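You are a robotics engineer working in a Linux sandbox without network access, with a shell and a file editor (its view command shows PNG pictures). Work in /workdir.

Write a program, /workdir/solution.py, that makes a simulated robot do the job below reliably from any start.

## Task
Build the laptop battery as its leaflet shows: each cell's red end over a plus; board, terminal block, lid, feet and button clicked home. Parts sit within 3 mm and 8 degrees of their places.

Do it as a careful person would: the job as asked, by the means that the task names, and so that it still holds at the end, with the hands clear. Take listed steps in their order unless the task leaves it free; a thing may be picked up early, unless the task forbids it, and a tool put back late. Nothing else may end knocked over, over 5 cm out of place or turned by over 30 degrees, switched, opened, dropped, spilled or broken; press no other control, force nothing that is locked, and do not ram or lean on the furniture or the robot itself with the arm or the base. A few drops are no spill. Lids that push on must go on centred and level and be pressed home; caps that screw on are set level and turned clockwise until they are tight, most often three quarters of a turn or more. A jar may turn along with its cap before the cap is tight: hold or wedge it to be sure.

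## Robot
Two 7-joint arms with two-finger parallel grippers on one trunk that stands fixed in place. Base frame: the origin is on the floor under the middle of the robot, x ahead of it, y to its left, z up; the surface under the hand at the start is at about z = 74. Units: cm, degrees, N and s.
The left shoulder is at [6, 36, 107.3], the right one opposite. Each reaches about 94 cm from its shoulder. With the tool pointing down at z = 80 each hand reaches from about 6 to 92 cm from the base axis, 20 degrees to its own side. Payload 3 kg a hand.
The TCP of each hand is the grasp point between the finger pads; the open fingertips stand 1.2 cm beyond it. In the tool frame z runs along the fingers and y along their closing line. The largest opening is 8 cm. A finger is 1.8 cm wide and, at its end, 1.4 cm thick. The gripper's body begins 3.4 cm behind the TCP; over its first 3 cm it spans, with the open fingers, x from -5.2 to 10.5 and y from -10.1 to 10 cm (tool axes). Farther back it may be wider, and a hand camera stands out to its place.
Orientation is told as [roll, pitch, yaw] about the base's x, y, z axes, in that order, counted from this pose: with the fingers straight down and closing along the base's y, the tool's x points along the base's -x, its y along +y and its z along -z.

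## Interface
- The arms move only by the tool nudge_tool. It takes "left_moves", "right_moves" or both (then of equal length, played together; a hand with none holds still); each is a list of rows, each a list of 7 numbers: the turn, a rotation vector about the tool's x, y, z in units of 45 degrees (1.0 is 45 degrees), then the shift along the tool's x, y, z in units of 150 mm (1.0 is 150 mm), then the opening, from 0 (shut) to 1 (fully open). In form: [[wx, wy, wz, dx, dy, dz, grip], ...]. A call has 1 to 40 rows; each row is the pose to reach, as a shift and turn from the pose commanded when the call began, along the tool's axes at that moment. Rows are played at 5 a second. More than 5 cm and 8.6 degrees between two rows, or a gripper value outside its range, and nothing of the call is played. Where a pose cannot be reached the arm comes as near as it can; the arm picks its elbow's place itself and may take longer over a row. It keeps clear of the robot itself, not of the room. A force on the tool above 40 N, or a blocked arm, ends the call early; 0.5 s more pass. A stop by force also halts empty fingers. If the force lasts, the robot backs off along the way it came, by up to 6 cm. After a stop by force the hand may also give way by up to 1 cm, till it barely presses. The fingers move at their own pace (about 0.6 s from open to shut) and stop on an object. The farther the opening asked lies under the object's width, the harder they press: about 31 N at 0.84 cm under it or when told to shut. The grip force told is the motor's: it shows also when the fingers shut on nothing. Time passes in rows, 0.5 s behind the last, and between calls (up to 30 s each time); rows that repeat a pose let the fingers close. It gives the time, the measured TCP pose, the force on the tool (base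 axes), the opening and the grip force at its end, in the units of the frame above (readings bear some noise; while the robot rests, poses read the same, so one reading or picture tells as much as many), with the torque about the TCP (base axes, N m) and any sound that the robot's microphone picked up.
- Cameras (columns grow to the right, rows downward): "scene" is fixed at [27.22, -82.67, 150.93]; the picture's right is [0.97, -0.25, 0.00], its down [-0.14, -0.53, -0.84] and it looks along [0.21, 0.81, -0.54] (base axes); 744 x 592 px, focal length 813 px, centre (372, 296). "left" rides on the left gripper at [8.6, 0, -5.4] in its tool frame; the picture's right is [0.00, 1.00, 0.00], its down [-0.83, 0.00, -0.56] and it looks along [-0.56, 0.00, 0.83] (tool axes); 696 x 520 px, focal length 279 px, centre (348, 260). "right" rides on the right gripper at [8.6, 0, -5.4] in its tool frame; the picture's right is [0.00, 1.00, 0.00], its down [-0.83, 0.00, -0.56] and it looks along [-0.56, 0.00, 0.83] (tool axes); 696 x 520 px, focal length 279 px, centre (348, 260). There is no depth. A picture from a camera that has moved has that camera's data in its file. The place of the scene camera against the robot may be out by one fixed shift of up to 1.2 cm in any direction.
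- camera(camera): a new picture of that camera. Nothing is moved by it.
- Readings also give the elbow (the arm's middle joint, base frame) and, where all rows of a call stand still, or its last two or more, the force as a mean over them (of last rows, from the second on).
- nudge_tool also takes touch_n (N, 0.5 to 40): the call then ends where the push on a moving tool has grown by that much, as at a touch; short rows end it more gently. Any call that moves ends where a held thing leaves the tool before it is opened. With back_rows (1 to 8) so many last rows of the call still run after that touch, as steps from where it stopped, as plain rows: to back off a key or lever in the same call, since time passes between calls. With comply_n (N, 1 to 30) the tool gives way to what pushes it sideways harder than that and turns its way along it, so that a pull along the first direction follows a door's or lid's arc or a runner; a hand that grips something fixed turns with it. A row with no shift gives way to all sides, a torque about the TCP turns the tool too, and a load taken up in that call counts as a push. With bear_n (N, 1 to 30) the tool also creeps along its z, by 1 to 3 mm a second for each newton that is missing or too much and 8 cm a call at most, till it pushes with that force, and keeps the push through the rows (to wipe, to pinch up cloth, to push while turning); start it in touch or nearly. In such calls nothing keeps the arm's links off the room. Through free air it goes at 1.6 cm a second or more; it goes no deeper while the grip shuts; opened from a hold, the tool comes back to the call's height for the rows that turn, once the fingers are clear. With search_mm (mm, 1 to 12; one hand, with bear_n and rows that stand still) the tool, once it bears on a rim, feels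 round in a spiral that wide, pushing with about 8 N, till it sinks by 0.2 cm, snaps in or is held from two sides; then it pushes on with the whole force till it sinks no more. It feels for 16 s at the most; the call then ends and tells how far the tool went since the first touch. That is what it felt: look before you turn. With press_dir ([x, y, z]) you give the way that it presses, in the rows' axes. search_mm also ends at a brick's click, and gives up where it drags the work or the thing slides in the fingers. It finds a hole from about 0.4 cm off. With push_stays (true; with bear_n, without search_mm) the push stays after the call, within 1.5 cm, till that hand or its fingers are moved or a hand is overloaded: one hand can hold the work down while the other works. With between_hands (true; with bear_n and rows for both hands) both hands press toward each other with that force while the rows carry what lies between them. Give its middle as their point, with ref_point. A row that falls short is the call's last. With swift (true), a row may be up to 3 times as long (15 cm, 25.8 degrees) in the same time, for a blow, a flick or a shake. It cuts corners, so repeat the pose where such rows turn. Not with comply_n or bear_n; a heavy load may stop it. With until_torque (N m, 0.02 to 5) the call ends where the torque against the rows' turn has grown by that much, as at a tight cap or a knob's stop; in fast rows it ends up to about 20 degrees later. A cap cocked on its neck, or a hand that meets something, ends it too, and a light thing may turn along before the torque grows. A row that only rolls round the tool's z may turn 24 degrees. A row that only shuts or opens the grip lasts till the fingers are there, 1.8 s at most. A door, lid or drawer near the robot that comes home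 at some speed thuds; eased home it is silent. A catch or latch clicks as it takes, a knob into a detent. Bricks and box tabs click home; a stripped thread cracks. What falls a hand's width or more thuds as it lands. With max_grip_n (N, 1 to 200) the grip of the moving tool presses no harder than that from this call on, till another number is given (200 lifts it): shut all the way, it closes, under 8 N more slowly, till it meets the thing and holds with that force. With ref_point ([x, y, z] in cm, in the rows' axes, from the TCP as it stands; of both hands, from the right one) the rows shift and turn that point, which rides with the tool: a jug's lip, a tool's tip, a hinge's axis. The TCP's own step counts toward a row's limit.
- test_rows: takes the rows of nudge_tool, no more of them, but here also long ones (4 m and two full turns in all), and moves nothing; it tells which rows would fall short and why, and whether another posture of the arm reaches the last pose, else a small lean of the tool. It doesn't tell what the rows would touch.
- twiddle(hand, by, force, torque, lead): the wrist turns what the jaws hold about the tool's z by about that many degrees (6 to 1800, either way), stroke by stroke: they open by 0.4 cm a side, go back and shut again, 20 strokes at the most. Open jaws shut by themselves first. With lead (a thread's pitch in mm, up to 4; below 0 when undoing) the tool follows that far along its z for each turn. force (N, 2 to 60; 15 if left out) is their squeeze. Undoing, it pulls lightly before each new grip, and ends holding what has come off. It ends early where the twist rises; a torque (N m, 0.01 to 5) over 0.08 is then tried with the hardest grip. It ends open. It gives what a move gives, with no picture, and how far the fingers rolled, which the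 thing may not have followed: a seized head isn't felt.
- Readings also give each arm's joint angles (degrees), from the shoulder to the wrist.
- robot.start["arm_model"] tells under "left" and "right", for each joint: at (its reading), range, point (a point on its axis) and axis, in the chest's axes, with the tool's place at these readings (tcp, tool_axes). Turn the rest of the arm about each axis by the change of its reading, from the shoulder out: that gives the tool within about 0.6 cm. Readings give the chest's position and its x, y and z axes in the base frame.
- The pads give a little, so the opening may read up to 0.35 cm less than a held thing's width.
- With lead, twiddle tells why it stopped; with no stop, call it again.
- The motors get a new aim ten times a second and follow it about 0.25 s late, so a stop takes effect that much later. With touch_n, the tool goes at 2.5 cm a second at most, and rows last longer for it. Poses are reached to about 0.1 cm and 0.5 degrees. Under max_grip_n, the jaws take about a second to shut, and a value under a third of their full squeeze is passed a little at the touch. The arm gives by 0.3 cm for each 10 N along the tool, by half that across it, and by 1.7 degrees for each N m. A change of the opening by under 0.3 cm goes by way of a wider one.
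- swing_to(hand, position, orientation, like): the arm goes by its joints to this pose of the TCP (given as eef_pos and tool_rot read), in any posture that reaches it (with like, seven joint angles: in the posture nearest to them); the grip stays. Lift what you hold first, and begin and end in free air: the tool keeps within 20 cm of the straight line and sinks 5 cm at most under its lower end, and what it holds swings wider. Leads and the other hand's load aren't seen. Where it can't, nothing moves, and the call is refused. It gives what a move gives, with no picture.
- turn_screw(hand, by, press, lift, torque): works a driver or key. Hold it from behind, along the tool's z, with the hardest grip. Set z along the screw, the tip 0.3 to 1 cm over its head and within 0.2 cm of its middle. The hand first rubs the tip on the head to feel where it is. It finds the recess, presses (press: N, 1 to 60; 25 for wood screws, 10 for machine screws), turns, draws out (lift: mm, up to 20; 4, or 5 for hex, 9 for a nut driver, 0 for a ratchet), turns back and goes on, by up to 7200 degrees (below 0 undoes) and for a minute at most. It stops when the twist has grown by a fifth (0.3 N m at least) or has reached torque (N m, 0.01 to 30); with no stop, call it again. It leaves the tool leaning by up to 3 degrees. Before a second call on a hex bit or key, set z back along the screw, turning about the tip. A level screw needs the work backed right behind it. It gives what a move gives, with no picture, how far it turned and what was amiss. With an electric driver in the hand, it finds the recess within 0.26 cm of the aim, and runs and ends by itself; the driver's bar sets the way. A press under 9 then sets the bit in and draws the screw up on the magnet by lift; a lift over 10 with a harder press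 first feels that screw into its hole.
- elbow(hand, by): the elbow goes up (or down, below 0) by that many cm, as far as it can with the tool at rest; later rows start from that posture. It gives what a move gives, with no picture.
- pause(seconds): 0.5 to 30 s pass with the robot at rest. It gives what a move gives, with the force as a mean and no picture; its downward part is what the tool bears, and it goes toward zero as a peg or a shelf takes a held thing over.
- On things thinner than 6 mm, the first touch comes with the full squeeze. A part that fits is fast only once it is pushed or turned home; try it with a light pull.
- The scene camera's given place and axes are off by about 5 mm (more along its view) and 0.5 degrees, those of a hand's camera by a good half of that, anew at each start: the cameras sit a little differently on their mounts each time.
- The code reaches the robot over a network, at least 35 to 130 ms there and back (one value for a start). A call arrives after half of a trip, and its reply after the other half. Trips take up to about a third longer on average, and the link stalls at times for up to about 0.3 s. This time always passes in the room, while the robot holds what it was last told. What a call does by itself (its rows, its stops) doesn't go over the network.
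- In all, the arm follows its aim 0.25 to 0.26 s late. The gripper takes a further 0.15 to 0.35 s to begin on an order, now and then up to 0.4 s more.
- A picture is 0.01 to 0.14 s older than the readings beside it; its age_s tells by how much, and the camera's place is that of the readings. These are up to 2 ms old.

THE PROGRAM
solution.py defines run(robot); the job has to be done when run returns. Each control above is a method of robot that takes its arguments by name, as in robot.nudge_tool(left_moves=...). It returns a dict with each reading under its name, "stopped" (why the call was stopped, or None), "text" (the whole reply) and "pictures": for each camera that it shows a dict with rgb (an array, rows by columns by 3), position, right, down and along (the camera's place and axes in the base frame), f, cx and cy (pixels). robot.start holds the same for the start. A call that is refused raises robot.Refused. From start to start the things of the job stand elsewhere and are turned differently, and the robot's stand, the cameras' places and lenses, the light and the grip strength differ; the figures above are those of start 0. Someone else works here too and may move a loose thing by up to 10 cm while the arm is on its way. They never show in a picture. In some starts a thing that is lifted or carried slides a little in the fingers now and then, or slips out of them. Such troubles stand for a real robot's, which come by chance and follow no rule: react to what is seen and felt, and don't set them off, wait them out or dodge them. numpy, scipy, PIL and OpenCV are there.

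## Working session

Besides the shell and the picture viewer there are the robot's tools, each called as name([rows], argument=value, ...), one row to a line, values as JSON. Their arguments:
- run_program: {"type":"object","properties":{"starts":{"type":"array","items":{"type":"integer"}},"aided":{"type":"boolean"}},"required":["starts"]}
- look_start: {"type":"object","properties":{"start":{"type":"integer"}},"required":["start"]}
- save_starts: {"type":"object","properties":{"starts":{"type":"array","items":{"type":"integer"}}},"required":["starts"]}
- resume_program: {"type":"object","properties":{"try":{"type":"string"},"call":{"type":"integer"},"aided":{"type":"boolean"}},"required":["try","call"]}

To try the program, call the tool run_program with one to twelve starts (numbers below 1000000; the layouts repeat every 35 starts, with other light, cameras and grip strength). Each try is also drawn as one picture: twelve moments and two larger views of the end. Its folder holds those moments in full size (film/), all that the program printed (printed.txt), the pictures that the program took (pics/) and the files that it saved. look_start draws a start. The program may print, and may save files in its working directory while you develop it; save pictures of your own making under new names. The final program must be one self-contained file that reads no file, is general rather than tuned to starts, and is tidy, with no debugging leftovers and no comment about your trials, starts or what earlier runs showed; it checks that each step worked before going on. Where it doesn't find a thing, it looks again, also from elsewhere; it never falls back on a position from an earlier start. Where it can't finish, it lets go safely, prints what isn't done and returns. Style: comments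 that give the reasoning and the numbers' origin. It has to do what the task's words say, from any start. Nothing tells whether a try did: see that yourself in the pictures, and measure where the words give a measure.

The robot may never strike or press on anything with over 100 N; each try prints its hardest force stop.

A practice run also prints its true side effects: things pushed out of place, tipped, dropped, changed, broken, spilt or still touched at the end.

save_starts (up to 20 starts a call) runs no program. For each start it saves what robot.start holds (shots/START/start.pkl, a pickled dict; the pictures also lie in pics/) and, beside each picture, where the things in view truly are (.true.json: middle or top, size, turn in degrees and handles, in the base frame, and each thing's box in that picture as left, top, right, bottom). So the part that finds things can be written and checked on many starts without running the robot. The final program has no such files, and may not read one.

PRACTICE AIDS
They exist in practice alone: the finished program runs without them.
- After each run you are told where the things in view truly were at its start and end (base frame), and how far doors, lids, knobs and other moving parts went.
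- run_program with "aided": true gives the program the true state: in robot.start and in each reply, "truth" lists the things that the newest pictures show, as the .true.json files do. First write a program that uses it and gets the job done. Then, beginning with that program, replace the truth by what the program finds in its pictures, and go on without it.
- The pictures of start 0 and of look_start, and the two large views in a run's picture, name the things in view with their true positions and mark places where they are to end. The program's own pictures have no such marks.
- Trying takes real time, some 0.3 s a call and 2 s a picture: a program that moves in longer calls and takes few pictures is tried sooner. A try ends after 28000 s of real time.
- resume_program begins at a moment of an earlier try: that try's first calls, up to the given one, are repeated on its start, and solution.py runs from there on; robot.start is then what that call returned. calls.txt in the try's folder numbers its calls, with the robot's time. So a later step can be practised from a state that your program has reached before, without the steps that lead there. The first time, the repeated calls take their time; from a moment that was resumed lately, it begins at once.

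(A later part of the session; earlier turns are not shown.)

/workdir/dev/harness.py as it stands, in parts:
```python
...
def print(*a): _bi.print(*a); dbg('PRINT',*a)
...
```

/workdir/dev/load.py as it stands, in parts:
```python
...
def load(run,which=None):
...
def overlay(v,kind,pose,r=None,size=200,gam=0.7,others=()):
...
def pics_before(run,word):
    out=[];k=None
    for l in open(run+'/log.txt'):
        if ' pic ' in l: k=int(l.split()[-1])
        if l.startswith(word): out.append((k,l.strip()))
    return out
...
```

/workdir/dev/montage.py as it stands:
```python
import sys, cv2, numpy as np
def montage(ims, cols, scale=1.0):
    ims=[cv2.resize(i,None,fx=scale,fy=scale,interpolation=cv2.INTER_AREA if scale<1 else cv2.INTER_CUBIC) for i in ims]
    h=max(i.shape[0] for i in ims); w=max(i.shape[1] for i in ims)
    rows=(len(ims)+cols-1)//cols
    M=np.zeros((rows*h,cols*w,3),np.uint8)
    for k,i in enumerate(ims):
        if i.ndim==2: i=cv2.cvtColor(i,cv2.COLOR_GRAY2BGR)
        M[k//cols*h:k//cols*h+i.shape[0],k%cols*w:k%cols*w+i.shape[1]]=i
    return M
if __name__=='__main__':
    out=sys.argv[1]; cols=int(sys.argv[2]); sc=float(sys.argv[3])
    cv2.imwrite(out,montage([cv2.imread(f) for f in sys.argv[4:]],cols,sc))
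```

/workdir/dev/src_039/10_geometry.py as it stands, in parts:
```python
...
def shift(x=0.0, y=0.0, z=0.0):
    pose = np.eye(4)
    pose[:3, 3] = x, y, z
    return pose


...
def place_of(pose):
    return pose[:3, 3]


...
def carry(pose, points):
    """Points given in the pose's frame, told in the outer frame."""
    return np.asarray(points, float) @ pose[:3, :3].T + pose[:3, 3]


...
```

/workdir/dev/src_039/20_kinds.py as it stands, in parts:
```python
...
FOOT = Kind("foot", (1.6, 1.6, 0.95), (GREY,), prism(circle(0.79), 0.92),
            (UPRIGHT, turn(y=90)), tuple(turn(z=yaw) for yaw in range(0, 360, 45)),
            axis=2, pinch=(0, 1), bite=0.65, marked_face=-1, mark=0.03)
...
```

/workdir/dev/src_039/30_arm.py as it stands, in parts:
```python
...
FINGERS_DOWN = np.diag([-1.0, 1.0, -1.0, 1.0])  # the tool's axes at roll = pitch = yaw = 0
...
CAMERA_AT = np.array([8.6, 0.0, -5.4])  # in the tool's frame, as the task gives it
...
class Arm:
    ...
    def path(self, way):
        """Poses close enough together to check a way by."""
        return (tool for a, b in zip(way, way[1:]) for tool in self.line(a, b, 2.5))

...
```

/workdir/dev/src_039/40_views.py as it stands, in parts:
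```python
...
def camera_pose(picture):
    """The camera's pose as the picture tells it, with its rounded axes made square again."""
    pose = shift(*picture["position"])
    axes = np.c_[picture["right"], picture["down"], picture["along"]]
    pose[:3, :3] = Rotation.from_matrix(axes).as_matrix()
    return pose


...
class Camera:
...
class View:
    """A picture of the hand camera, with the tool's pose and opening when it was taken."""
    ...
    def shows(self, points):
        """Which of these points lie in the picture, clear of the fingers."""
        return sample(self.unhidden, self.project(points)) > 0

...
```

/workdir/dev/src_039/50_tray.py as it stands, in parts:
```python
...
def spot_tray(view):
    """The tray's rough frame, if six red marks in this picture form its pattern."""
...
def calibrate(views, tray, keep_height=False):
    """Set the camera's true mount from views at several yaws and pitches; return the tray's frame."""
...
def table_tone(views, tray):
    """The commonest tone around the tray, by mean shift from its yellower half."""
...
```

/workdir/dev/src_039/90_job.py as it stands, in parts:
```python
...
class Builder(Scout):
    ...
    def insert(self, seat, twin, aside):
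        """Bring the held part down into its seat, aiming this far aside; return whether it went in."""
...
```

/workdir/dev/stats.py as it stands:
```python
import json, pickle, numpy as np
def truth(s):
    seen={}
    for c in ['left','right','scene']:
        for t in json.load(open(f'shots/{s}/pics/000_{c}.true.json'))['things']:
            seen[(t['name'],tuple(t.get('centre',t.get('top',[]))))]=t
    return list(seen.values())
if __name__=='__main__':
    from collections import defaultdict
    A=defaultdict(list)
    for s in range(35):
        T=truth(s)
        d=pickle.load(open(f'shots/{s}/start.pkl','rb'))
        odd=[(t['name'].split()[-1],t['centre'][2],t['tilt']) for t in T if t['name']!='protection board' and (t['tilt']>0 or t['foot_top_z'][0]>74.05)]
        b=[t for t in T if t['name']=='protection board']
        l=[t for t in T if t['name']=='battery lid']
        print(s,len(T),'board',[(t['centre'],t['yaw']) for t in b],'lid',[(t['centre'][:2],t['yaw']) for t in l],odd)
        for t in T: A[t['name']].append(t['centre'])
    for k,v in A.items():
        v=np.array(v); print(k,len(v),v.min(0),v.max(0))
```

View /workdir/out/a.png

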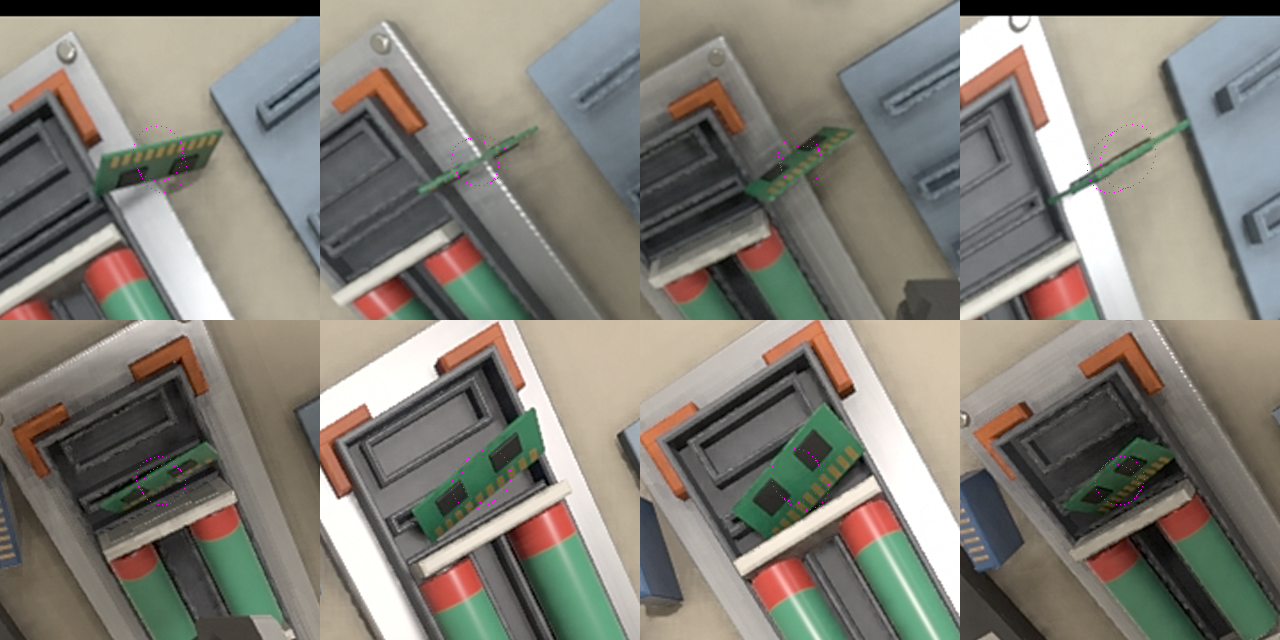

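```bash
cd /workdir && ./mkfinal; grep -n "PRINT\|PLAN\|EXAMINED" runs/041_start213/log.txt | cut -c1-200; cat lg; ./lg 041 213 150 215 230
```

```text
50:PLAN contact plate True 0.17 [59.33  5.18 76.24  0.03  0.01  0.   29.77] 0.48
61:PRINT Looking again, as the hand did not arrive (stopped in row 2 (left hand): the held thing left the tool; the commanded pose is now the measured one).
84:EXAMINED contact plate [59.39  5.15 74.91] 0.58 [59.4   5.14 74.85] [-0.  0.  1.] 0.65
85:PLAN contact plate True 0.08 [59.4   5.14 76.17 -0.04 -0.03  0.   29.67] 0.48
112:PLAN contact plate True 0.25 [ 49.77  30.91  76.3   -0.05   0.01   0.   -88.86] 0.48
123:PRINT Looking again, as the hand did not arrive (stopped in row 15 (left hand): the held thing left the tool; the commanded pose is now the measured one).
144:EXAMINED contact plate [62.17 27.14 74.24] 0.73 [62.15 27.12 74.28] [0.95 0.32 0.  ] 0.65
145:PLAN contact plate True 3.06 [ 55.47  47.63  76.39   0.02  25.01   0.   -58.09] 0.48
175:PLAN contact plate False 5.66 [  80.07  -10.07   76.25   -0.01   41.98    0.   -191.35] 0.48
189:PRINT Looking again, as the contact plate is not in the fingers.
208:EXAMINED contact plate [ 53.13 -10.5   74.91] 0.6 [ 53.16 -10.53  74.86] [-0.  0.  1.] 0.64
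209:PLAN contact plate True 0.08 [  53.16  -10.53   76.18    0.06    0.01    0.   -161.38] 0.48
240:PLAN contact plate False 6 [62.15 27.12 75.75 -0.   -0.    0.   -0.  ] 0.0
249:PRINT Looking again, as the contact plate does not slide.
272:EXAMINED contact plate [62.14 26.94 74.24] 0.71 [62.1  26.94 74.25] [0.95 0.32 0.  ] 0.66
273:PLAN contact plate False 6 [ 62.1   26.94  75.72   0.    -0.     0.   -30.  ] 0.0
282:PRINT Looking again, as the contact plate does not slide.
305:EXAMINED contact plate [62.24 26.81 74.24] 0.71 [62.22 26.79 74.29] [0.95 0.33 0.  ] 0.67
306:PLAN contact plate False 6 [62.22 26.79 75.76 -0.    0.    0.   30.  ] 0.0
315:PRINT Looking again, as the contact plate does not slide.
337:EXAMINED contact plate [62.35 26.22 74.27] 0.72 [62.33 26.22 74.27] [0.95 0.33 0.  ] 0.68
339:PRINT Not built in: contact plate, cell, cell, cell, cell, cell, cell, board, terminal block, lid, foot, foot, button.
#!/bin/sh
# lg RUN START FROM TO : log lines between two call numbers
awk -v a=$3 -v b=$4 '/^  \. /{n=$2+0} n>=a && n<=b' runs/$1_start$2/log.txt | grep -v '^     truth' | grep -v ' pic [0-9]*$' | sed -E 's/ q \[[^]]*\] e -?[0-9]+//; s/in row [0-9]+ \(left hand\): //; s/the force on the tool changed by as much as was asked/TOUCH/; s/; the com[a-z ]*//; s/\{.touch_n.: ([0-9.]*)\}/T\1/; s/, / /g' | cut -c1-${5:-150}
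  . 151 t245  [53.8 -10.24 85.17] [0.2 12.1 -161.3] F [0.6 0.5 0.3] w 7.96   
  . 153 t246  [43.58 -5.07 85.35] [0.2 12.1 -161.3] F [0.1 0.5 -0.1] w 7.96   
  . 155 t248  [40.34 -14.86 83.76] [-0.1 25.1 -161.3] F [0.0 -0.1 0.3] w 7.96   
EXAMINED contact plate [ 53.13 -10.5   74.91] 0.6 [ 53.16 -10.53  74.86] [-0.  0.  1.] 0.64
PLAN contact plate True 0.08 [  53.16  -10.53   76.18    0.06    0.01    0.   -161.38] 0.48
  . 157 t251  [53.23 -10.51 79.16] [0.1 -0.2 -161.4] F [0.6 -0.3 0.3] w 1.88   
THERE contact plate False 1 0.3 [-0.01 -0.03 -0.01 -0.03  0.02 -0.06] 0.68 0.92 True
  . 159 t252 T8.0 [53.13 -10.69 77.56] [0.1 -0.1 -161.4] F [-0.3 -0.9 0.8] w 1.88   
  . 160 t254  [53.15 -10.59 77.52] [0.1 -0.1 -161.4] F [-0.5 -0.8 0.7] w 1.88   
  . 161 t257 T4.0 [53.1 -10.53 76.23] [0.0 -0.1 -161.4] F [-0.1 -0.3 0.5] w 1.88   | plate [ 0.  -0.   1.3] tilt 0
  . 162 t259  [53.11 -10.53 76.21] [0.1 -0.1 -161.4] F [-0.4 0.2 0.3] w 0.36   | plate [ 0.  -0.   1.2] tilt 1
  . 163 t260  [53.07 -10.53 80.28] [0.1 -0.1 -161.4] F [-0.7 -0.1 -0.3] w 0.36   | plate [ 0.  -0.   1.3] tilt 1
  . 164 t265  [68.71 14.15 80.57] [-0.1 -0.2 -180.0] F [-1.2 0.6 0.3] w 0.36   | plate [ 0.1 -0.   1.3] tilt 1
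HELD contact plate [-0.01  0.01  1.32] [ 0.01 -0.    0.04  0.29  0.94  0.09] 0.7 wide [-0.16  0.    0.28  0.07 -2.14 -0.04] 0.65
  . 166 t267 T8.0 [68.69 14.13 78.48] [-0.2 0.9 -180.0] F [0.3 0.2 -0.3] w 0.36   | plate [0.1 0.  1.3] tilt 1
  . 167 t270 T4.0 [68.73 14.16 77.96] [-0.2 0.9 -180.0] F [0.4 0.3 0.1] w 0.36 TOUCH| plate [0.1 0.1 1.3] tilt 1
LOWERED contact plate 0.61 0
  . 168 t287 {'bear_n': 9 'search_mm': 3} [68.52 14.04 77.3] [-0.2 0.9 -179.9] F [9.6 4.2 6.4] w 0.36  {'the left tool went since the first touch': [-0.22 -0.09 -0.02]} | plate [0.1 0.  1.2] tilt 1
SEARCHED -0.05 0
  . 169 t289  [68.53 14.04 77.31] [-0.2 0.9 -179.9] F [-0.2 0.7 0.1] w 0.78   | plate [ 0.  -0.1  1.3] tilt 0
  . 170 t290  [68.0 13.71 78.91] [-0.2 0.9 -179.9] F [-0.4 -0.4 -1.3] w 0.78   
  . 171 t291  [68.47 14.03 79.25] [-0.2 0.8 -179.9] F [0.5 0.3 0.8] w 0.78   
THERE contact plate False 1 1.0 [ 0.14  0.04  0.08  0.56 -1.02 -0.13] 0.64 0.89 True
  . 173 t294  [68.66 14.21 79.37] [-0.2 -0.2 -90.1] F [0.9 0.0 0.8] w 0.0   
  . 174 t298 T4.0 [68.71 14.22 78.23] [-0.2 -0.2 -90.2] F [0.2 -0.5 0.0] w 0.0 TOUCH| plate [-0.2 -0.1  2.2] tilt 8
FINGERTIP contact plate 0.03 0
  . 175 t299  [68.7 14.22 79.33] [-0.2 -0.2 -90.2] F [-0.3 0.1 0.9] w 0.0   
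PLAN contact plate False 6 [62.15 27.12 75.75 -0.   -0.    0.   -0.  ] 0.0
  . 176 t309  [62.21 27.15 79.28] [0.0 0.0 -0.2] F [0.3 0.4 -0.3] w 0.0   
THERE contact plate False 1 0.3 [-0.01  0.01 -0.07 -0.   -0.14 -0.03] 0.6 0.94 True
  . 178 t313 T4.0 [62.17 27.15 77.58] [0.0 0.0 -0.2] F [-0.1 -0.3 0.2] w 0.0   
  . 179 t317 T4.0 [62.17 27.07 75.84] [0.0 0.0 0.3] F [-0.7 0.9 0.5] w 0.0   | plate [-0.   0.   1.6] tilt 90
  . 180 t319 T4.0 [62.13 27.09 75.72] [0.0 0.0 0.3] F [0.4 0.1 0.1] w 0.0 TOUCH| plate [-0.1  0.   1.5] tilt 90
  . 181 t320 {'bear_n': 4.0 'touch_n': 26.0} [62.08 26.14 75.73] [0.1 0.0 0.2] F [-0.7 -0.5 1.2] w 0.13 the force on the tool passed its limit at 40 N (the readings are from   | plate [-0.1  0.9  1.5] tilt 90
PRINT Looking again as the contact plate does not slide.
  . 182 t322  [62.07 26.03 82.32] [0.1 0.0 0.2] F [-0.8 0.3 0.7] w 0.0   
  . 183 t324  [73.63 26.13 86.52] [-0.2 24.8 0.1] F [0.3 -0.3 0.4] w 7.99   
  . 185 t326  [66.32 31.43 88.02] [0.2 12.2 0.1] F [-0.4 0.2 -0.2] w 7.99   
  . 187 t327  [66.32 21.07 88.16] [0.1 12.2 0.2] F [0.7 -0.9 -0.3] w 7.99   
THERE cell False 1 0.3 [-0.   -0.   -0.01  0.   -0.13 -0.03] 0.74 0.92 True
THERE cell False 3 0.3 [-0.    0.01  0.01 -0.   -0.19 -0.01] 0.75 0.9 True
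THERE board False 1 0.3 [-0.03 -0.01  0.   -0.    0.14 -0.22] 0.67 0.92 True
THERE contact plate True 3 0.3 [ 0.05 -0.04 -0.03  0.09  0.41 -0.37] 0.75 0.92 True
THERE contact plate True 2 0.3 [-0.03  0.04 -0.01 -0.   -0.17 -0.14] 0.7 0.86 True
THERE contact plate True 2 0.3 [ 0.19 -0.1   0.    0.14  0.38  0.16] 0.57 0.87 True
  . 189 t332  [75.24 29.57 82.85] [-0.2 24.7 0.1] F [0.2 -0.5 -0.3] w 7.99   
  . 191 t334  [66.79 34.44 84.32] [-0.2 11.9 0.3] F [-0.7 0.6 -0.3] w 7.99   
  . 193 t336  [61.73 24.19 84.38] [-0.2 11.9 0.3] F [-0.2 -0.9 -0.1] w 7.99   
  . 195 t337  [72.23 19.34 84.34] [0.2 11.9 0.4] F [0.8 0.6 0.2] w 7.99   
EXAMINED contact plate [62.14 26.94 74.24] 0.71 [62.1  26.94 74.25] [0.95 0.32 0.  ] 0.66
PLAN contact plate False 6 [ 62.1   26.94  75.72   0.    -0.     0.   -30.  ] 0.0
  . 197 t351  [62.11 27.22 79.51] [-0.1 0.0 -30.0] F [-0.2 0.1 0.6] w 0.01   
THERE contact plate False 1 0.3 [-0.04  0.03 -0.01 -0.2  -0.12 -0.11] 0.56 0.95 True
  . 199 t356 T4.0 [62.11 27.07 77.58] [-0.1 0.0 -30.0] F [0.5 -0.4 0.7] w 0.01   
  . 200 t360 T4.0 [62.01 26.94 75.91] [-0.1 0.1 -30.0] F [-0.7 0.2 0.4] w 0.01   | plate [-0.1  0.1  1.7] tilt 90
  . 201 t361 T4.0 [62.05 26.94 75.75] [-0.1 0.1 -30.0] F [0.5 -0.8 -0.4] w 0.01 TOUCH| plate [-0.1  0.1  1.5] tilt 90
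  . 202 t362 {'bear_n': 4.0 'touch_n': 26.0} [62.09 26.46 75.74] [0.0 0.1 -30.1] F [0.1 0.4 0.8] w 0.59 the force on the tool passed its limit at 40 N (the readings are from   | plate [-0.   0.4  1.5] tilt 90
PRINT Looking again as the contact plate does not slide.
  . 203 t365  [62.18 26.5 82.35] [0.0 0.1 -30.1] F [-0.7 0.1 0.9] w 0.01   
  . 204 t366  [74.48 22.86 87.92] [0.1 12.1 -30.0] F [-0.4 0.5 -0.2] w 8.02   
  . 206 t368  [65.34 28.09 87.83] [0.1 12.0 -29.9] F [0.1 1.0 1.1] w 8.02   
  . 208 t370  [65.29 17.6 88.04] [-0.3 12.0 -30.0] F [0.9 -0.3 -0.4] w 8.02   
THERE cell False 1 0.3 [-0.01 -0.02 -0.01  0.   -0.23 -0.22] 0.75 0.92 True
THERE cell False 2 0.3 [-0.03  0.01  0.04 -0.   -0.09  0.14] 0.74 0.91 True
THERE board False 1 0.3 [-0.04 -0.03  0.   -0.01  0.17 -0.6 ] 0.67 0.89 True
THERE contact plate True 3 0.3 [ 0.03 -0.03 -0.03  0.07  0.33 -0.47] 0.71 0.91 True
THERE contact plate True 2 0.3 [-0.01  0.   -0.02 -0.07 -0.3  -0.23] 0.72 0.88 True
THERE contact plate True 2 0.3 [ 0.18 -0.1  -0.03  0.08  0.36  0.05] 0.58 0.8 True
  . 210 t374  [74.56 26.77 82.82] [0.1 25.1 -30.0] F [-0.4 0.0 -0.6] w 8.02   
  . 212 t375  [66.04 30.71 84.49] [-0.3 11.9 -30.0] F [-0.4 0.8 0.0] w 8.02   
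  . 214 t377  [61.08 20.55 84.47] [0.0 11.8 -30.0] F [0.1 -0.1 0.8] w 8.02   
```

```bash
cd /workdir && cat dev/src/30_arm.py
```

```text
# ---------------------------------------------------------------------------
# The arm. The kit lies before the left shoulder, so the left hand does the
# whole job and only one camera has to be calibrated.
# ---------------------------------------------------------------------------

FINGERS_DOWN = np.diag([-1.0, 1.0, -1.0, 1.0])  # the tool's axes at roll = pitch = yaw = 0
FULL_OPENING = 8.0     # given with the task, like the fingers' sizes
TIP = 1.24             # the fingertips touch the table with the TCP this high above it
FINGER_HALF = 0.9      # half a finger's width
# Points all over a finger pad, in the tool's frame.
PAD = np.array(list(itertools.product(np.linspace(-0.9, 0.9, 13), [0], np.linspace(-1, TIP, 15))))
CAMERA_AT = np.array([8.6, 0.0, -5.4])  # in the tool's frame, as the task gives it
WRIST_BACK = 20.7      # the wrist centre lies this far behind the TCP (from arm_model) ...
WRIST_ASIDE = 8.8      # ... and this far from the tool's axis
UPPER_ARM, FOREARM = 32.7, 39.3         # from arm_model as well
MIDDLE_TWIST = -45     # the last joint runs from -209 to 119 degrees
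TOUCH = 4.0            # N; well above the force reading's noise of about 0.5 N
ROW_TURN = 7.5         # a row may turn by 8.6 degrees
ROWS_PER_CALL = 22     # keeps a call's whole turn under 180 degrees


def tool_pose(position, yaw=0.0, pitch=0.0):
    """Fingers down, turned by yaw, then tipped about the closing line (above 0: camera up)."""
    return shift(*position) @ turn(z=yaw) @ turn(y=pitch) @ FINGERS_DOWN


def tool_at(coordinates):
    """The pose that has this place, lean and yaw (see Arm.coordinates)."""
    return shift(*coordinates[:3]) @ turn(z=coordinates[6]) @ turn(*coordinates[3:6]) @ FINGERS_DOWN


def finger_boxes(tool, opening):
    """Both fingertips, then the wider finger roots."""
    half = opening / 2
    tips = [box(tool, (-FINGER_HALF, FINGER_HALF), (s * half, s * (half + 1.45)), (-1.3, TIP))
            for s in (-1, 1)]
    roots = [box(tool, (-1.05, 1.05), (s * (half + 0.6), s * (half + 2.7)), (-3.4, -1.1))
             for s in (-1, 1)]
    return tips + roots


def body_boxes(tool):
    """Gripper body, its side box, the camera and the last link, as the other hand saw them."""
    return [box(tool, (-2.3, 2.3), (-10.4, 10.4), (-13.0, -3.4)),
            box(tool, (-5.3, 0.0), (-1.8, 1.8), (-8.6, -4.6)),
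            box(tool, (0.0, 11.2), (-1.5, 1.5), (-10.0, -5.1)),
            box(tool, (-4.6, 4.6), (-4.6, 4.6), (-30.0, -11.0))]


class Arm:
    """One arm, moved to poses given in the base frame."""

    def __init__(self, robot, side):
        self.robot, self.side = robot, side
        self.reply = robot.start
        self.aim = self.pose
        self.opening = min(self.width, FULL_OPENING)
        self.catches = 0           # how many were heard to snap in, less those that popped out again
        model = robot.start["arm_model"][side]
        self.hinges = np.add(robot.start["chest position"], model["point"])
        self.axes, self.ranges = unit(np.array(model["axis"], float)), np.array(model["range"])
        self.first_joints, self.first_pose = self.joints, self.pose
        self.shoulder = self.hinges[0]

    def reading(self, name):
        return np.array(self.reply[f"{self.side}_{name}"], float)

    @property
    def pose(self):
        roll, pitch, yaw = self.reading("tool_rot")
        return (shift(*self.reading("eef_pos")) @ turn(z=yaw) @ turn(y=pitch) @ turn(x=roll)
                @ FINGERS_DOWN)

    @property
    def joints(self):
        return self.reading("joint angles")

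    @property
    def width(self):
        return float(self.reading("width"))

    @property
    def downward(self):
        """Straight down, in the axes that rows are given in."""
        return (-self.aim[2, :3]).tolist()

    def bearing(self, position):
        """The direction of this place from the shoulder."""
        x, y = (position - self.shoulder)[:2]
        return np.degrees(np.arctan2(y, x))

    def coordinates(self, tool):
        """Place, lean and yaw. The lean turns along with the yaw, so that a load stays level,
        and the yaw is counted so that no turn crosses the last joint's stop."""
        lean = swing(-UP, tool[:3, 2])
        yaw = yaw_of(turn(*-lean) @ tool @ FINGERS_DOWN)
        middle = self.bearing(place_of(tool)) + MIDDLE_TWIST
        return np.r_[place_of(tool), carry(turn(z=-yaw), lean), middle + wrap(yaw - middle)]

    def untwisted(self, place, lean, yaw):
        """The pose with these coordinates, as far as that keeps the last joint well off its stops."""
        middle = self.bearing(place) + MIDDLE_TWIST
        return tool_at(np.r_[place, lean, np.clip(yaw, middle - 138, middle + 138)])

    def wrist(self, tool):
        """Frame at the wrist centre: z along the tool, x towards the shoulder."""
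        along = tool[:3, 2]
        behind = place_of(tool) - WRIST_BACK * along
        level = unit((self.shoulder - behind) * [1, 1, 0])
        inward = unit(level - along * (level @ along))
        frame = shift(*(behind + WRIST_ASIDE * inward))
        frame[:3, :3] = np.c_[inward, np.cross(along, inward), along]
        return frame

    def bend(self, wrist):
        """The angle from the forearm to the tool, with the elbow up; below 0 if out of reach."""
        home = self.shoulder - place_of(wrist)
        span = norm(home)
        if not 24.0 < span < UPPER_ARM + FOREARM - 1.3:
            return -1.0
        rise = np.arcsin(home[2] / span) + np.arccos(
            (span ** 2 + FOREARM ** 2 - UPPER_ARM ** 2) / (2 * span * FOREARM))
        to_elbow = unit(home * [1, 1, 0]) * np.cos(rise) + UP * np.sin(rise)
        return np.degrees(np.arctan2(to_elbow @ wrist[:3, 0], -to_elbow @ wrist[:3, 2]))

    def twist(self, tool):
        """How far the last joint is from the middle of its range."""
        return self.coordinates(tool)[6] - self.bearing(place_of(tool)) - MIDDLE_TWIST

    def reaches(self, tool):
        """A quick check that elbow, wrist and last joint stay some degrees inside their ranges."""
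        return self.bend(self.wrist(tool)) > 0 and abs(self.twist(tool)) < 148

    def strained(self, tool):
        return self.bend(self.wrist(tool)) < 30 or abs(self.twist(tool)) > 100

    def wrist_box(self, tool):
        """A nearly straight wrist may swing out to either side of the tool."""
        wrist = self.wrist(tool)
        half = 6 + WRIST_ASIDE * (1 - ramp(self.bend(wrist), 15, 40))
        return box(wrist, (-9, 6), (-half, half), (-9, 6))

    def chain(self, joints):
        """The tool's pose and each joint's place and axis, at these joint angles."""
        pose, hinges, axes = np.eye(4), [], []
        for hinge, axis, change in zip(self.hinges, self.axes, joints - self.first_joints):
            hinges.append(carry(pose, hinge))
            axes.append(pose[:3, :3] @ axis)
            pose = pose @ shift(*hinge) @ turn(*axis * change) @ shift(*-hinge)
        return pose @ self.first_pose, np.array(hinges), np.array(axes)

    def towards(self, joints, tool, free=1.0):
        """The joints after a short move to this pose: the robot turns them as little as it can."""
        pose, hinges, axes = self.chain(joints)
        miss = difference(pose, tool).reshape(2, 3) @ pose[:3, :3].T
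        slope = np.c_[np.radians(np.cross(axes, place_of(pose) - hinges)), axes].T * free
        return joints + slope.T @ np.linalg.solve(slope @ slope.T + 1e-4 * np.eye(6), miss.ravel())

    def posture(self, tool, swivel):
        """Joint angles for a pose with the fingers down; a swivel below 0 swings the elbow inward."""
        # From a rough elbow-up posture, the third joint is led to the swivel while the others find the pose.
        joints = np.array([-self.bearing(place_of(tool)), 20, 0, 130, 0, 30, self.twist(tool) + MIDDLE_TWIST])
        for share in np.clip(np.linspace(-0.5, 1.3, 19), 0, 1):
            joints[2] = share * swivel
            joints = self.towards(joints, tool, free=np.arange(7) != 2)
        return joints

    def take_posture(self, joints):
        """Swing towards these joint angles, 1 cm higher. The robot takes the nearest of a few
        postures, and at another place it has other ones to choose from."""
        self.reply = self.robot.swing_to(hand=self.side, position=(self.reading("eef_pos") + UP).tolist(),
                                         orientation=self.reading("tool_rot").tolist(), like=joints.tolist())
        self.aim = self.pose

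    def line(self, start, goal, step):
        """Evenly spaced poses from start (left out) to goal."""
        a, b = self.coordinates(start), self.coordinates(goal)
        count = int(max(norm(b[:3] - a[:3]) / step, norm(b[3:] - a[3:]) / ROW_TURN)) + 1
        return [tool_at(c) for c in np.linspace(a, b, count + 1)[1:]]

    def path(self, way):
        """Poses close enough together to check a way by."""
        return (tool for a, b in zip(way, way[1:]) for tool in self.line(a, b, 2.5))

    def rows(self, poses):
        """These poses as nudge_tool takes them: from the commanded pose, in units of 45 degrees and 15 cm."""
        changes = [difference(self.aim, pose) for pose in poses]
        rows = [np.r_[c[3:] / 45, c[:3] / 15, self.opening / FULL_OPENING] for c in changes]
        return {f"{self.side}_moves": np.array(rows).tolist()}

    def play(self, poses, trust=0.4, **options):
        """Play one call and return why it stopped early, if it did.

        Rows count from the commanded pose, which is not reported. Our estimate of it is
        drawn towards each reading by `trust`, which also works off what friction leaves.
        """
        self.reply = self.robot.nudge_tool(**self.rows(poses), **options)
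        heard = str(self.reply.get("heard"))
        self.catches += heard.count("snap") - heard.count("pop")
        miss = difference(poses[-1], self.pose)
        on_course = norm(miss[:3]) < 0.2 and norm(miss[3:]) < 0.8 and not self.reply["stopped"]
        self.aim = nudged(poses[-1], miss * (trust if on_course else 1.0))
        return self.reply["stopped"]

    def move(self, goal, step=4.0, rest=0, **options):
        """Go straight to goal and rest there for some rows; return why it stopped, if it did."""
        poses = self.line(self.aim, goal, step)
        while len(poses) > ROWS_PER_CALL:
            stopped = self.play(poses[:ROWS_PER_CALL - 4], **options)
            if stopped or norm(difference(poses[ROWS_PER_CALL - 5], self.pose)[:3]) > 2.0:
                return stopped or "fell short"
            poses = self.line(self.aim, goal, step)
        return self.play(poses + [goal] * rest, **options)

    def settle(self, goal, tolerance):
        """Repeat a pose until the reading agrees with it; one move leaves about 0.1 cm."""
        for _ in range(5):
            miss = difference(goal, self.pose)
            if max(norm(miss[:2]), abs(miss[2]) / 2, norm(miss[3:]) / 8) < tolerance:
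                return
            if self.move(goal, rest=1, trust=0.6):
                raise Setback("the hand met something")

    def set_opening(self, opening):
        """Three rows cover the 0.6 s that the fingers need; return why it stopped, if it did."""
        self.opening = float(np.clip(opening, 0.0, FULL_OPENING))
        return self.play([self.aim] * 3, trust=0.0)
```

```bash
cd /workdir && cat > /tmp/a41.py <<'EOF'
import sys; sys.path.insert(0,'dev')
exec(open('dev/load.py').read())
run='runs/041_start213'
ex=pics_before(run,'EXAMINED contact')
ims=[]
k=ex[3][0]
tray,V=load(run,range(k-3,k+1))
for v in V: ims.append(overlay(v,FOOT,shift(62.1,26.94,74.25),r=130,size=320))
a=np.hstack(ims)
fs=sorted(glob.glob('runs/040_start213/pics/*_left.png'))
import re
calls=open('runs/040_start213/calls.txt').read().splitlines()
print(calls[:3]); 
print([c[:120] for c in calls if 'left the' in c])
cv2.imwrite('out/a.png',a)
print(carry(inv(tray),(62.1,26.94,74.25)))
EOF
OMP_NUM_THREADS=1 python /tmp/a41.py; ./lg 041 213 215 239 200; ./lg 041 213 108 125 200
```

```text
['1 2.0 s nudge_tool', '2 4.5 s nudge_tool', '3 6.5 s nudge_tool']
[]
[-11.4   -6.62   0.25]
  . 216 t379  [69.78 16.55 83.08] [0.3 24.8 -29.7] F [0.8 0.0 -0.1] w 8.02   
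EXAMINED contact plate [62.24 26.81 74.24] 0.71 [62.22 26.79 74.29] [0.95 0.33 0.  ] 0.67
PLAN contact plate False 6 [62.22 26.79 75.76 -0.    0.    0.   30.  ] 0.0
  . 218 t392  [62.14 26.79 79.35] [0.1 0.1 29.9] F [-0.4 0.0 -0.7] w 0.01   
THERE contact plate False 1 0.3 [ 0.   -0.03 -0.04 -1.11  0.1   0.04] 0.62 0.94 True
  . 220 t396 T4.0 [62.23 26.68 77.64] [0.1 0.1 30.4] F [-0.6 0.1 0.1] w 0.01   
  . 221 t400 T4.0 [62.2 26.72 75.99] [0.1 0.1 30.9] F [-0.8 0.8 -0.5] w 0.01   | plate [-0.1  0.   1.8] tilt 90
  . 222 t402 T4.0 [62.14 26.68 75.71] [0.1 0.1 30.9] F [0.9 0.5 -0.3] w 0.01 TOUCH| plate [-0.2  0.   1.5] tilt 90
  . 223 t404 {'bear_n': 4.0 'touch_n': 26.0} [62.13 24.54 75.82] [0.1 0.0 30.9] F [0.1 0.5 0.4] w 0.04 the force on the tool passed its limit at 40 N (the readings are from   | plate [-1.1  1.3  1.6] 
PRINT Looking again as the contact plate does not slide.
  . 224 t406  [62.14 24.54 82.27] [0.2 0.1 30.9] F [-0.4 -0.7 0.1] w 0.01   
  . 225 t407  [74.5 28.3 87.93] [-0.1 12.1 31.1] F [-0.3 0.0 0.3] w 7.98   
  . 227 t409  [65.41 33.58 88.12] [-0.1 12.0 31.1] F [0.5 0.6 -0.3] w 7.98   
  . 229 t411  [65.23 23.1 87.63] [0.0 12.0 31.1] F [0.2 -0.1 0.0] w 7.98   
THERE cell False 2 0.3 [ 0.01 -0.01  0.01 -0.   -0.14  0.07] 0.72 0.89 True
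THERE board False 1 0.3 [-0.01  0.01 -0.   -0.   -0.03 -0.17] 0.69 0.91 True
THERE contact plate True 2 0.3 [ 0.07 -0.04 -0.04  0.03 -0.19 -0.43] 0.74 0.89 True
THERE contact plate True 3 0.3 [-0.05  0.02 -0.05 -0.01 -0.31 -0.25] 0.64 0.88 True
THERE contact plate True 2 0.3 [ 0.21 -0.11 -0.01  0.05  0.38  0.  ] 0.57 0.84 True
  . 231 t415  [74.67 31.73 83.02] [0.2 25.0 31.0] F [0.3 1.0 -0.3] w 7.98   
  . 233 t417  [66.1 37.47 84.55] [-0.1 12.1 30.9] F [0.1 0.3 0.3] w 7.98   
  . 235 t419  [61.05 27.19 84.47] [0.1 11.9 30.9] F [-0.4 1.2 -0.1] w 7.98   
  . 237 t420  [71.28 22.23 84.64] [0.1 11.9 31.0] F [-1.0 0.5 0.0] w 7.98   
EXAMINED contact plate [62.35 26.22 74.27] 0.72 [62.33 26.22 74.27] [0.95 0.33 0.  ] 0.68
  . 239 t427  [52.52 39.88 105.29] [-0.4 0.0 -0.3] F [-0.1 0.8 0.1] w 7.98   
PRINT Not built in: contact plate cell cell cell cell cell cell board terminal block lid foot foot button.
REAL 458 cpu 76
  . 108 t161  [68.53 15.71 82.88] [0.0 25.0 -44.7] F [0.1 0.2 -0.9] w 7.99   
EXAMINED contact plate [62.17 27.14 74.24] 0.73 [62.15 27.12 74.28] [0.95 0.32 0.  ] 0.65
PLAN contact plate True 3.06 [ 55.47  47.63  76.39   0.02  25.01   0.   -58.09] 0.48
  . 110 t168  [55.48 47.61 79.61] [-0.1 25.1 -58.1] F [-0.1 0.2 -0.2] w 1.83   
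THERE contact plate False 1 0.3 [ 0.01  0.09  0.   -0.04 -0.01  0.03] 0.75 0.88 True
  . 112 t170 T8.0 [55.46 47.74 77.92] [0.2 24.8 -58.0] F [0.8 0.2 -0.2] w 1.83   
  . 113 t173 T4.0 [55.53 47.79 76.47] [0.2 24.8 -58.0] F [0.0 -1.0 0.1] w 1.83   | plate [ 0.1 -0.1  1.8] tilt 0
  . 114 t175  [55.53 47.79 76.46] [0.2 24.8 -58.0] F [1.2 -0.8 0.7] w 0.38   | plate [ 0.2 -0.1  1.7] tilt 2
  . 115 t176  [55.43 47.79 80.63] [0.0 25.1 -58.2] F [0.1 0.5 0.1] w 0.38   | plate [ 0.2 -0.1  1.8] tilt 2
  . 116 t182  [69.64 21.36 80.75] [-0.2 24.6 -0.3] F [0.3 -0.2 -0.7] w 0.38   | plate [ 0.1 -0.1  1.8] tilt 2
HELD contact plate [ 0.13 -0.01  1.77] [ 0.03  0.01 -0.03 -0.11 -0.51  0.26] 0.74 wide [ 0.12  0.01  0.02 -0.16 -3.44  0.18] 0.79
  . 118 t184 T8.0 [69.44 21.31 78.57] [0.3 24.5 -0.1] F [-0.1 -0.5 0.2] w 0.38   | plate [ 0.2 -0.   1.7] tilt 1
  . 119 t185  [69.56 21.28 78.57] [0.3 24.5 -0.1] F [0.7 0.3 0.0] w 0.38   | plate [0.2 0.  1.7] tilt 1
  . 120 t186  [69.59 21.37 78.56] [-0.2 24.6 -0.3] F [0.1 1.1 -0.2] w 0.38   | plate [ 0.1 -0.1  1.7] tilt 2
  . 121 t187  [69.52 21.27 78.72] [0.2 24.0 -0.1] F [-0.6 -0.4 0.2] w 0.38   | plate [0.1 0.  1.7] tilt 1
  . 122 t188  [69.63 21.33 78.75] [-0.2 24.6 -0.3] F [0.2 0.7 -0.5] w 0.38   | plate [ 0.1 -0.   1.8] tilt 1
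  . 123 t189  [69.62 21.3 78.66] [0.0 24.3 -0.5] F [0.3 -0.1 -0.1] w 0.38   | plate [ 0.1 -0.   1.8] tilt 1
  . 124 t192 T4.0 [69.54 21.27 77.58] [0.0 24.5 -0.5] F [0.3 0.1 3.1] w 0.38   | plate [0.2 0.  1.7] tilt 1
LOWERED contact plate -0.01 0
  . 125 t193  [69.54 21.27 77.49] [0.0 24.5 -0.5] F [0.7 0.4 -0.6] w 0.78   | plate [0.1 0.  1.7] tilt 0
```

View /workdir/out/a.png

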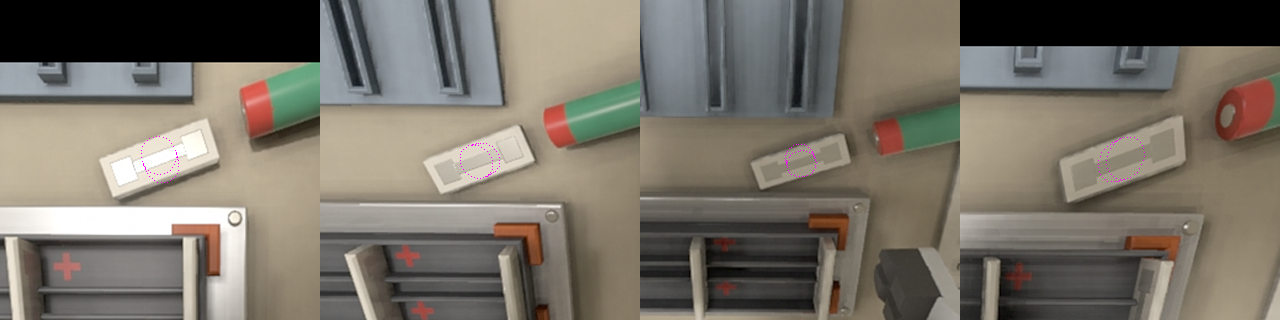

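save_starts(starts=[213])

```text
shots/213: start.pkl, pics/000_scene.true.json, pics/000_right.true.json, pics/000_left.true.json
```

```bash
cd /workdir && cat dev/ed.py; cat dev/inside.py; ls runs/040_start213/pics | sort -n | sed -n '1,12p;120,150p' | tr '\n' ' '; cat runs/040_start213/pics/005_left.json
```

```text
def sub(f,a,b):
    f='/workdir/dev/src/'+f if '/' not in f else f
    s=open(f).read(); assert s.count(a)==1,(f,a,s.count(a)); open(f,'w').write(s.replace(a,b))
def between(f,a,z,b):
    f='/workdir/dev/src/'+f if '/' not in f else f
    s=open(f).read(); assert s.count(a)==1,(f,a,s.count(a)); i=s.index(a); j=s.index(z,i) if z else len(s); open(f,'w').write(s[:i]+b+s[j:])
"""inside.py RUN: from a final-build run, rectify and measure the open battery just before the lid went on -> out/inside.png"""
exec(open('dev/load.py').read())
dbg=lambda *a:None
tiles=[]
for run in sorted(glob.glob('runs/%s_*'%sys.argv[1]),key=start_of):
    files=sorted(glob.glob(run+'/pics/*_left.png'),key=lambda f:int(os.path.basename(f).split('_')[0]))[1:]
    metas=[json.load(open(f[:-3]+'json')) for f in files]
    first=json.load(open(run+'/pics/000_left.json')); mount=inv(FINGERS_DOWN)@camera_pose(first); mount[:3,3]=CAMERA_AT
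    cam=Camera(mount.copy())
    def view(k):
        p=dict(metas[k]); p['rgb']=cv2.imread(files[k])[...,::-1]; return View(p,camera_pose(p)@inv(mount),8.0,cam)
    k0=next(k for k in range(5) if spot_tray(view(k)) is not None)
    V=[view(k) for k in range(k0,k0+6)]; tray=spot_tray(V[0]); tray=calibrate(V[1:],tray); tray[2,3]=74.0; tray=calibrate(V[1:],tray,True); cam.table_tone=table_tone(V,tray)
    eyes=np.array([carry(inv(tray),m['position']) for m in metas])
    trip=[k for k in range(len(eyes)-2) if all(abs(eyes[k+i]-(x,0,19))[[0,2]].max()<2.5 for i,x in enumerate((-9,0,9)))]
    best=None
    for k in trip:
        W=[view(k+i) for i in range(3)]
        if fit(CELL,tray@shift(*SEATS[5].place),W,lying_slack(CELL,tray,0.15,0.03,0.3,2)).score>0.4: best=W
    if best is None: print(run,'no look before the lid'); continue
    W=best; solids=[box(tray,x,y,(0,top)) for x,y,top in TRAY_BUILD]+[box(tray,(-13.6,13.6),(-2.9,2.9),(0,1.45))]
    D=[];S=[];red=[]
    for s in SEATS[:12]:
        P=tray@shift(*s.place); scr=solids+[(tray@shift(*o.place),0.9*o.kind.half) for o in SEATS[:12] if o is not s]
        f=fit(s.kind,P,W,lying_slack(s.kind,P,0.15,0.1,2,2),scr); d=difference(P,f.pose); D.append((norm(d[:3]),norm(d[3:]))); S.append(f.score)
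        if s.kind is CELL: red.append(np.allclose(right_way_round(CELL,f.pose,W,scr),f.pose))
    D=np.array(D); print(run[5:],'worst %.2f cm (%s) %.1f deg'%(D[:,0].max(),SEATS[D[:,0].argmax()].kind.name,D[:,1].max()),'least score %.2f'%min(S),'red ends right',sum(red))
    grid=plane_grid(tray@shift(z=2.7),(-15,15),(-4,4),0.05)[::-1]
    w=np.array([v.worth(grid) for v in W])**4+1e-30; im=sum(v.rgb_at(grid)*x[...,None] for v,x in zip(W,w))/w.sum(0)[...,None]
    im=np.ascontiguousarray((255*(im/255)**0.7).astype(np.uint8)[...,::-1]); cv2.putText(im,str(start_of(run)),(4,14),0,0.5,(0,255,255),1); tiles.append(im)
cv2.imwrite('out/inside.png',montage(tiles,2))
000_left.json 000_left.png 000_right.json 000_right.png 000_scene.json 000_scene.png 005_left.json 005_left.png 007_left.json 007_left.png 010_left.json 010_left.png 315_left.png 317_left.json 317_left.png 319_left.json 319_left.png 321_left.json 321_left.png 329_left.json 329_left.png 336_left.json 336_left.png 341_left.json 341_left.png 360_left.json 360_left.png 362_left.json 362_left.png 364_left.json 364_left.png 366_left.json 366_left.png 369_left.json 369_left.png 377_left.json 377_left.png 388_left.json 388_left.png 393_left.json 393_left.png 406_left.json 406_left.png {"position": [47.14, 22.21, 106.84], "right": [0.0027, 1.0, 0.0], "down": [0.9128, -0.0025, 0.4084], "along": [0.4084, -0.0011, -0.9128], "f": 279.2, "cx": 348.0, "cy": 260.0, "age_s": 0.017}
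```

```bash
cd /workdir && cat >> dev/load.py <<'EOF'

def adopt(run):
    """Give a final-build run the harness files (cal.npz, views.jsonl), from its pictures alone."""
    files=sorted(glob.glob(run+'/pics/*_left.png'),key=lambda f:int(os.path.basename(f).split('_')[0]))[1:]
    metas=[json.load(open(f[:-3]+'json')) for f in files]
    first=json.load(open(run+'/pics/000_left.json')); mount=inv(FINGERS_DOWN)@camera_pose(first); mount[:3,3]=CAMERA_AT
    cam=Camera(mount.copy())
    def view(k):
        p=dict(metas[k]); p['rgb']=cv2.imread(files[k])[...,::-1]; return View(p,camera_pose(p)@inv(mount),8.0,cam)
    k0=next(k for k in range(5) if spot_tray(view(k)) is not None)
    V=[view(k) for k in range(k0,k0+6)]; tray=spot_tray(V[0]); tray=calibrate(V[1:],tray); tray[2,3]=74.0; tray=calibrate(V[1:],tray,True)
    np.savez(run+'/cal.npz',tray=tray,mount=cam.mount,tone=table_tone(V,tray))
    with open(run+'/views.jsonl','w') as o:
        for f,m in zip(files,metas):
            T=camera_pose(m)@inv(mount); y,p,r=Rotation.from_matrix((T@FINGERS_DOWN)[:3,:3]).as_euler('ZYX',degrees=True)
            o.write(json.dumps(dict(n=int(os.path.basename(f).split('_')[0]),cam='left',pos=place_of(T).tolist(),rot=[r,p,y],w=8.0,truth=None))+'\n')
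EOF
cat > /tmp/a213.py <<'EOF'
exec(open('dev/load.py').read())
run='runs/040_start213'; adopt(run)
M=[json.loads(l) for l in open(run+'/views.jsonl')]
for k,m in enumerate(M[50:130],50): print(k,m['n'],np.round(m['pos']),end=' | ')
at=np.array((64.4,8.6,76.1))
tray,V=load(run,range(50,260))
V=[v for v in V if v.k>58 and v.shows(at[None])[0]]
V=sorted(V,key=lambda v:norm(v.eye-at))[:8]; print([v.k for v in V])
ims=[overlay(v,FOOT,shift(*at),r=80,size=320) for v in V]
cv2.imwrite('out/a.png',np.vstack([np.hstack(ims[i:i+4]) for i in range(0,len(ims),4)]))
EOF
OMP_NUM_THREADS=1 python /tmp/a213.py
```

```text
50 274 [ 64. -12.  85.] | 51 276 [ 53. -10.  79.] | 52 285 [67. 18. 80.] | 53 291 [67. 18. 79.] | 54 296 [48. 21. 80.] | 55 313 [43. -8. 85.] | 56 315 [ 42. -18.  84.] | 57 317 [ 52. -21.  86.] | 58 319 [ 54. -10.  86.] | 59 321 [ 53. -10.  80.] | 60 329 [70. 11. 79.] | 61 336 [70. 11. 79.] | 62 341 [85. 50. 80.] | 63 360 [ 54. -10.  86.] | 64 362 [45. -4. 86.] | 65 364 [ 40. -13.  84.] | 66 366 [ 48. -20.  86.] | 67 369 [ 53. -10.  79.] | 68 377 [67. 11. 79.] | 69 388 [67. 11. 79.] | 70 393 [56. 10. 79.] | 71 406 [72. -1. 88.] | 72 408 [63.  5. 88.] | 73 410 [63. -6. 88.] | 74 412 [59. 10. 87.] | 75 414 [67.  4. 86.] | 76 416 [75. 11. 87.] | 77 418 [67. 19. 87.] | 78 420 [62. 10. 87.] | 79 422 [70.  3. 85.] | 80 424 [78.  9. 87.] | 81 426 [71. 17. 87.] | 82 428 [74.  3. 88.] | 83 431 [68. 12. 88.] | 84 433 [59.  6. 88.] | 85 435 [66. -2. 87.] | 86 437 [73.  7. 87.] | 87 439 [67. 17. 87.] | 88 441 [58. 12. 87.] | 89 443 [64.  3. 86.] | 90 445 [57. -8. 91.] | 91 447 [73. -5. 93.] | 92 449 [78.  6. 93.] | 93 451 [81. 12. 93.] | 94 453 [72.  9. 91.] | 95 455 [57.  9. 91.] | 96 457 [57. 25. 91.] | 97 459 [72. 25. 91.] | 98 461 [84. 22. 93.] | 99 464 [84. 35. 93.] | 100 466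 [72. 42. 91.] | 101 468 [57. 42. 91.] | 102 470 [78. 31. 87.] | 103 472 [73. 37. 87.] | 104 474 [64. 29. 87.] | 105 476 [73. 21. 87.] | 106 478 [81. 17. 88.] | 107 480 [72. 24. 86.] | 108 482 [65. 17. 87.] | 109 484 [73.  9. 87.] | 110 486 [81. 32. 88.] | 111 489 [76. 38. 88.] | 112 491 [67. 30. 88.] | 113 493 [75. 22. 88.] | 114 495 [66. 25. 80.] | 115 498 [78. 29. 88.] | 116 500 [70. 34. 88.] | 117 502 [70. 24. 88.] | 118 504 [78. 19. 88.] | 119 506 [69. 25. 86.] | 120 508 [62. 19. 88.] | 121 510 [70. 11. 87.] | 122 512 [78. 25. 87.] | 123 514 [69. 32. 86.] | 124 516 [61. 25. 87.] | 125 518 [69. 17. 87.] | 126 521 [82. 25. 88.] | 127 523 [73. 32. 86.] | 128 525 [66. 25. 87.] | 129 527 [74. 17. 88.] | [69, 68, 70, 170, 218, 89, 125, 75]
```

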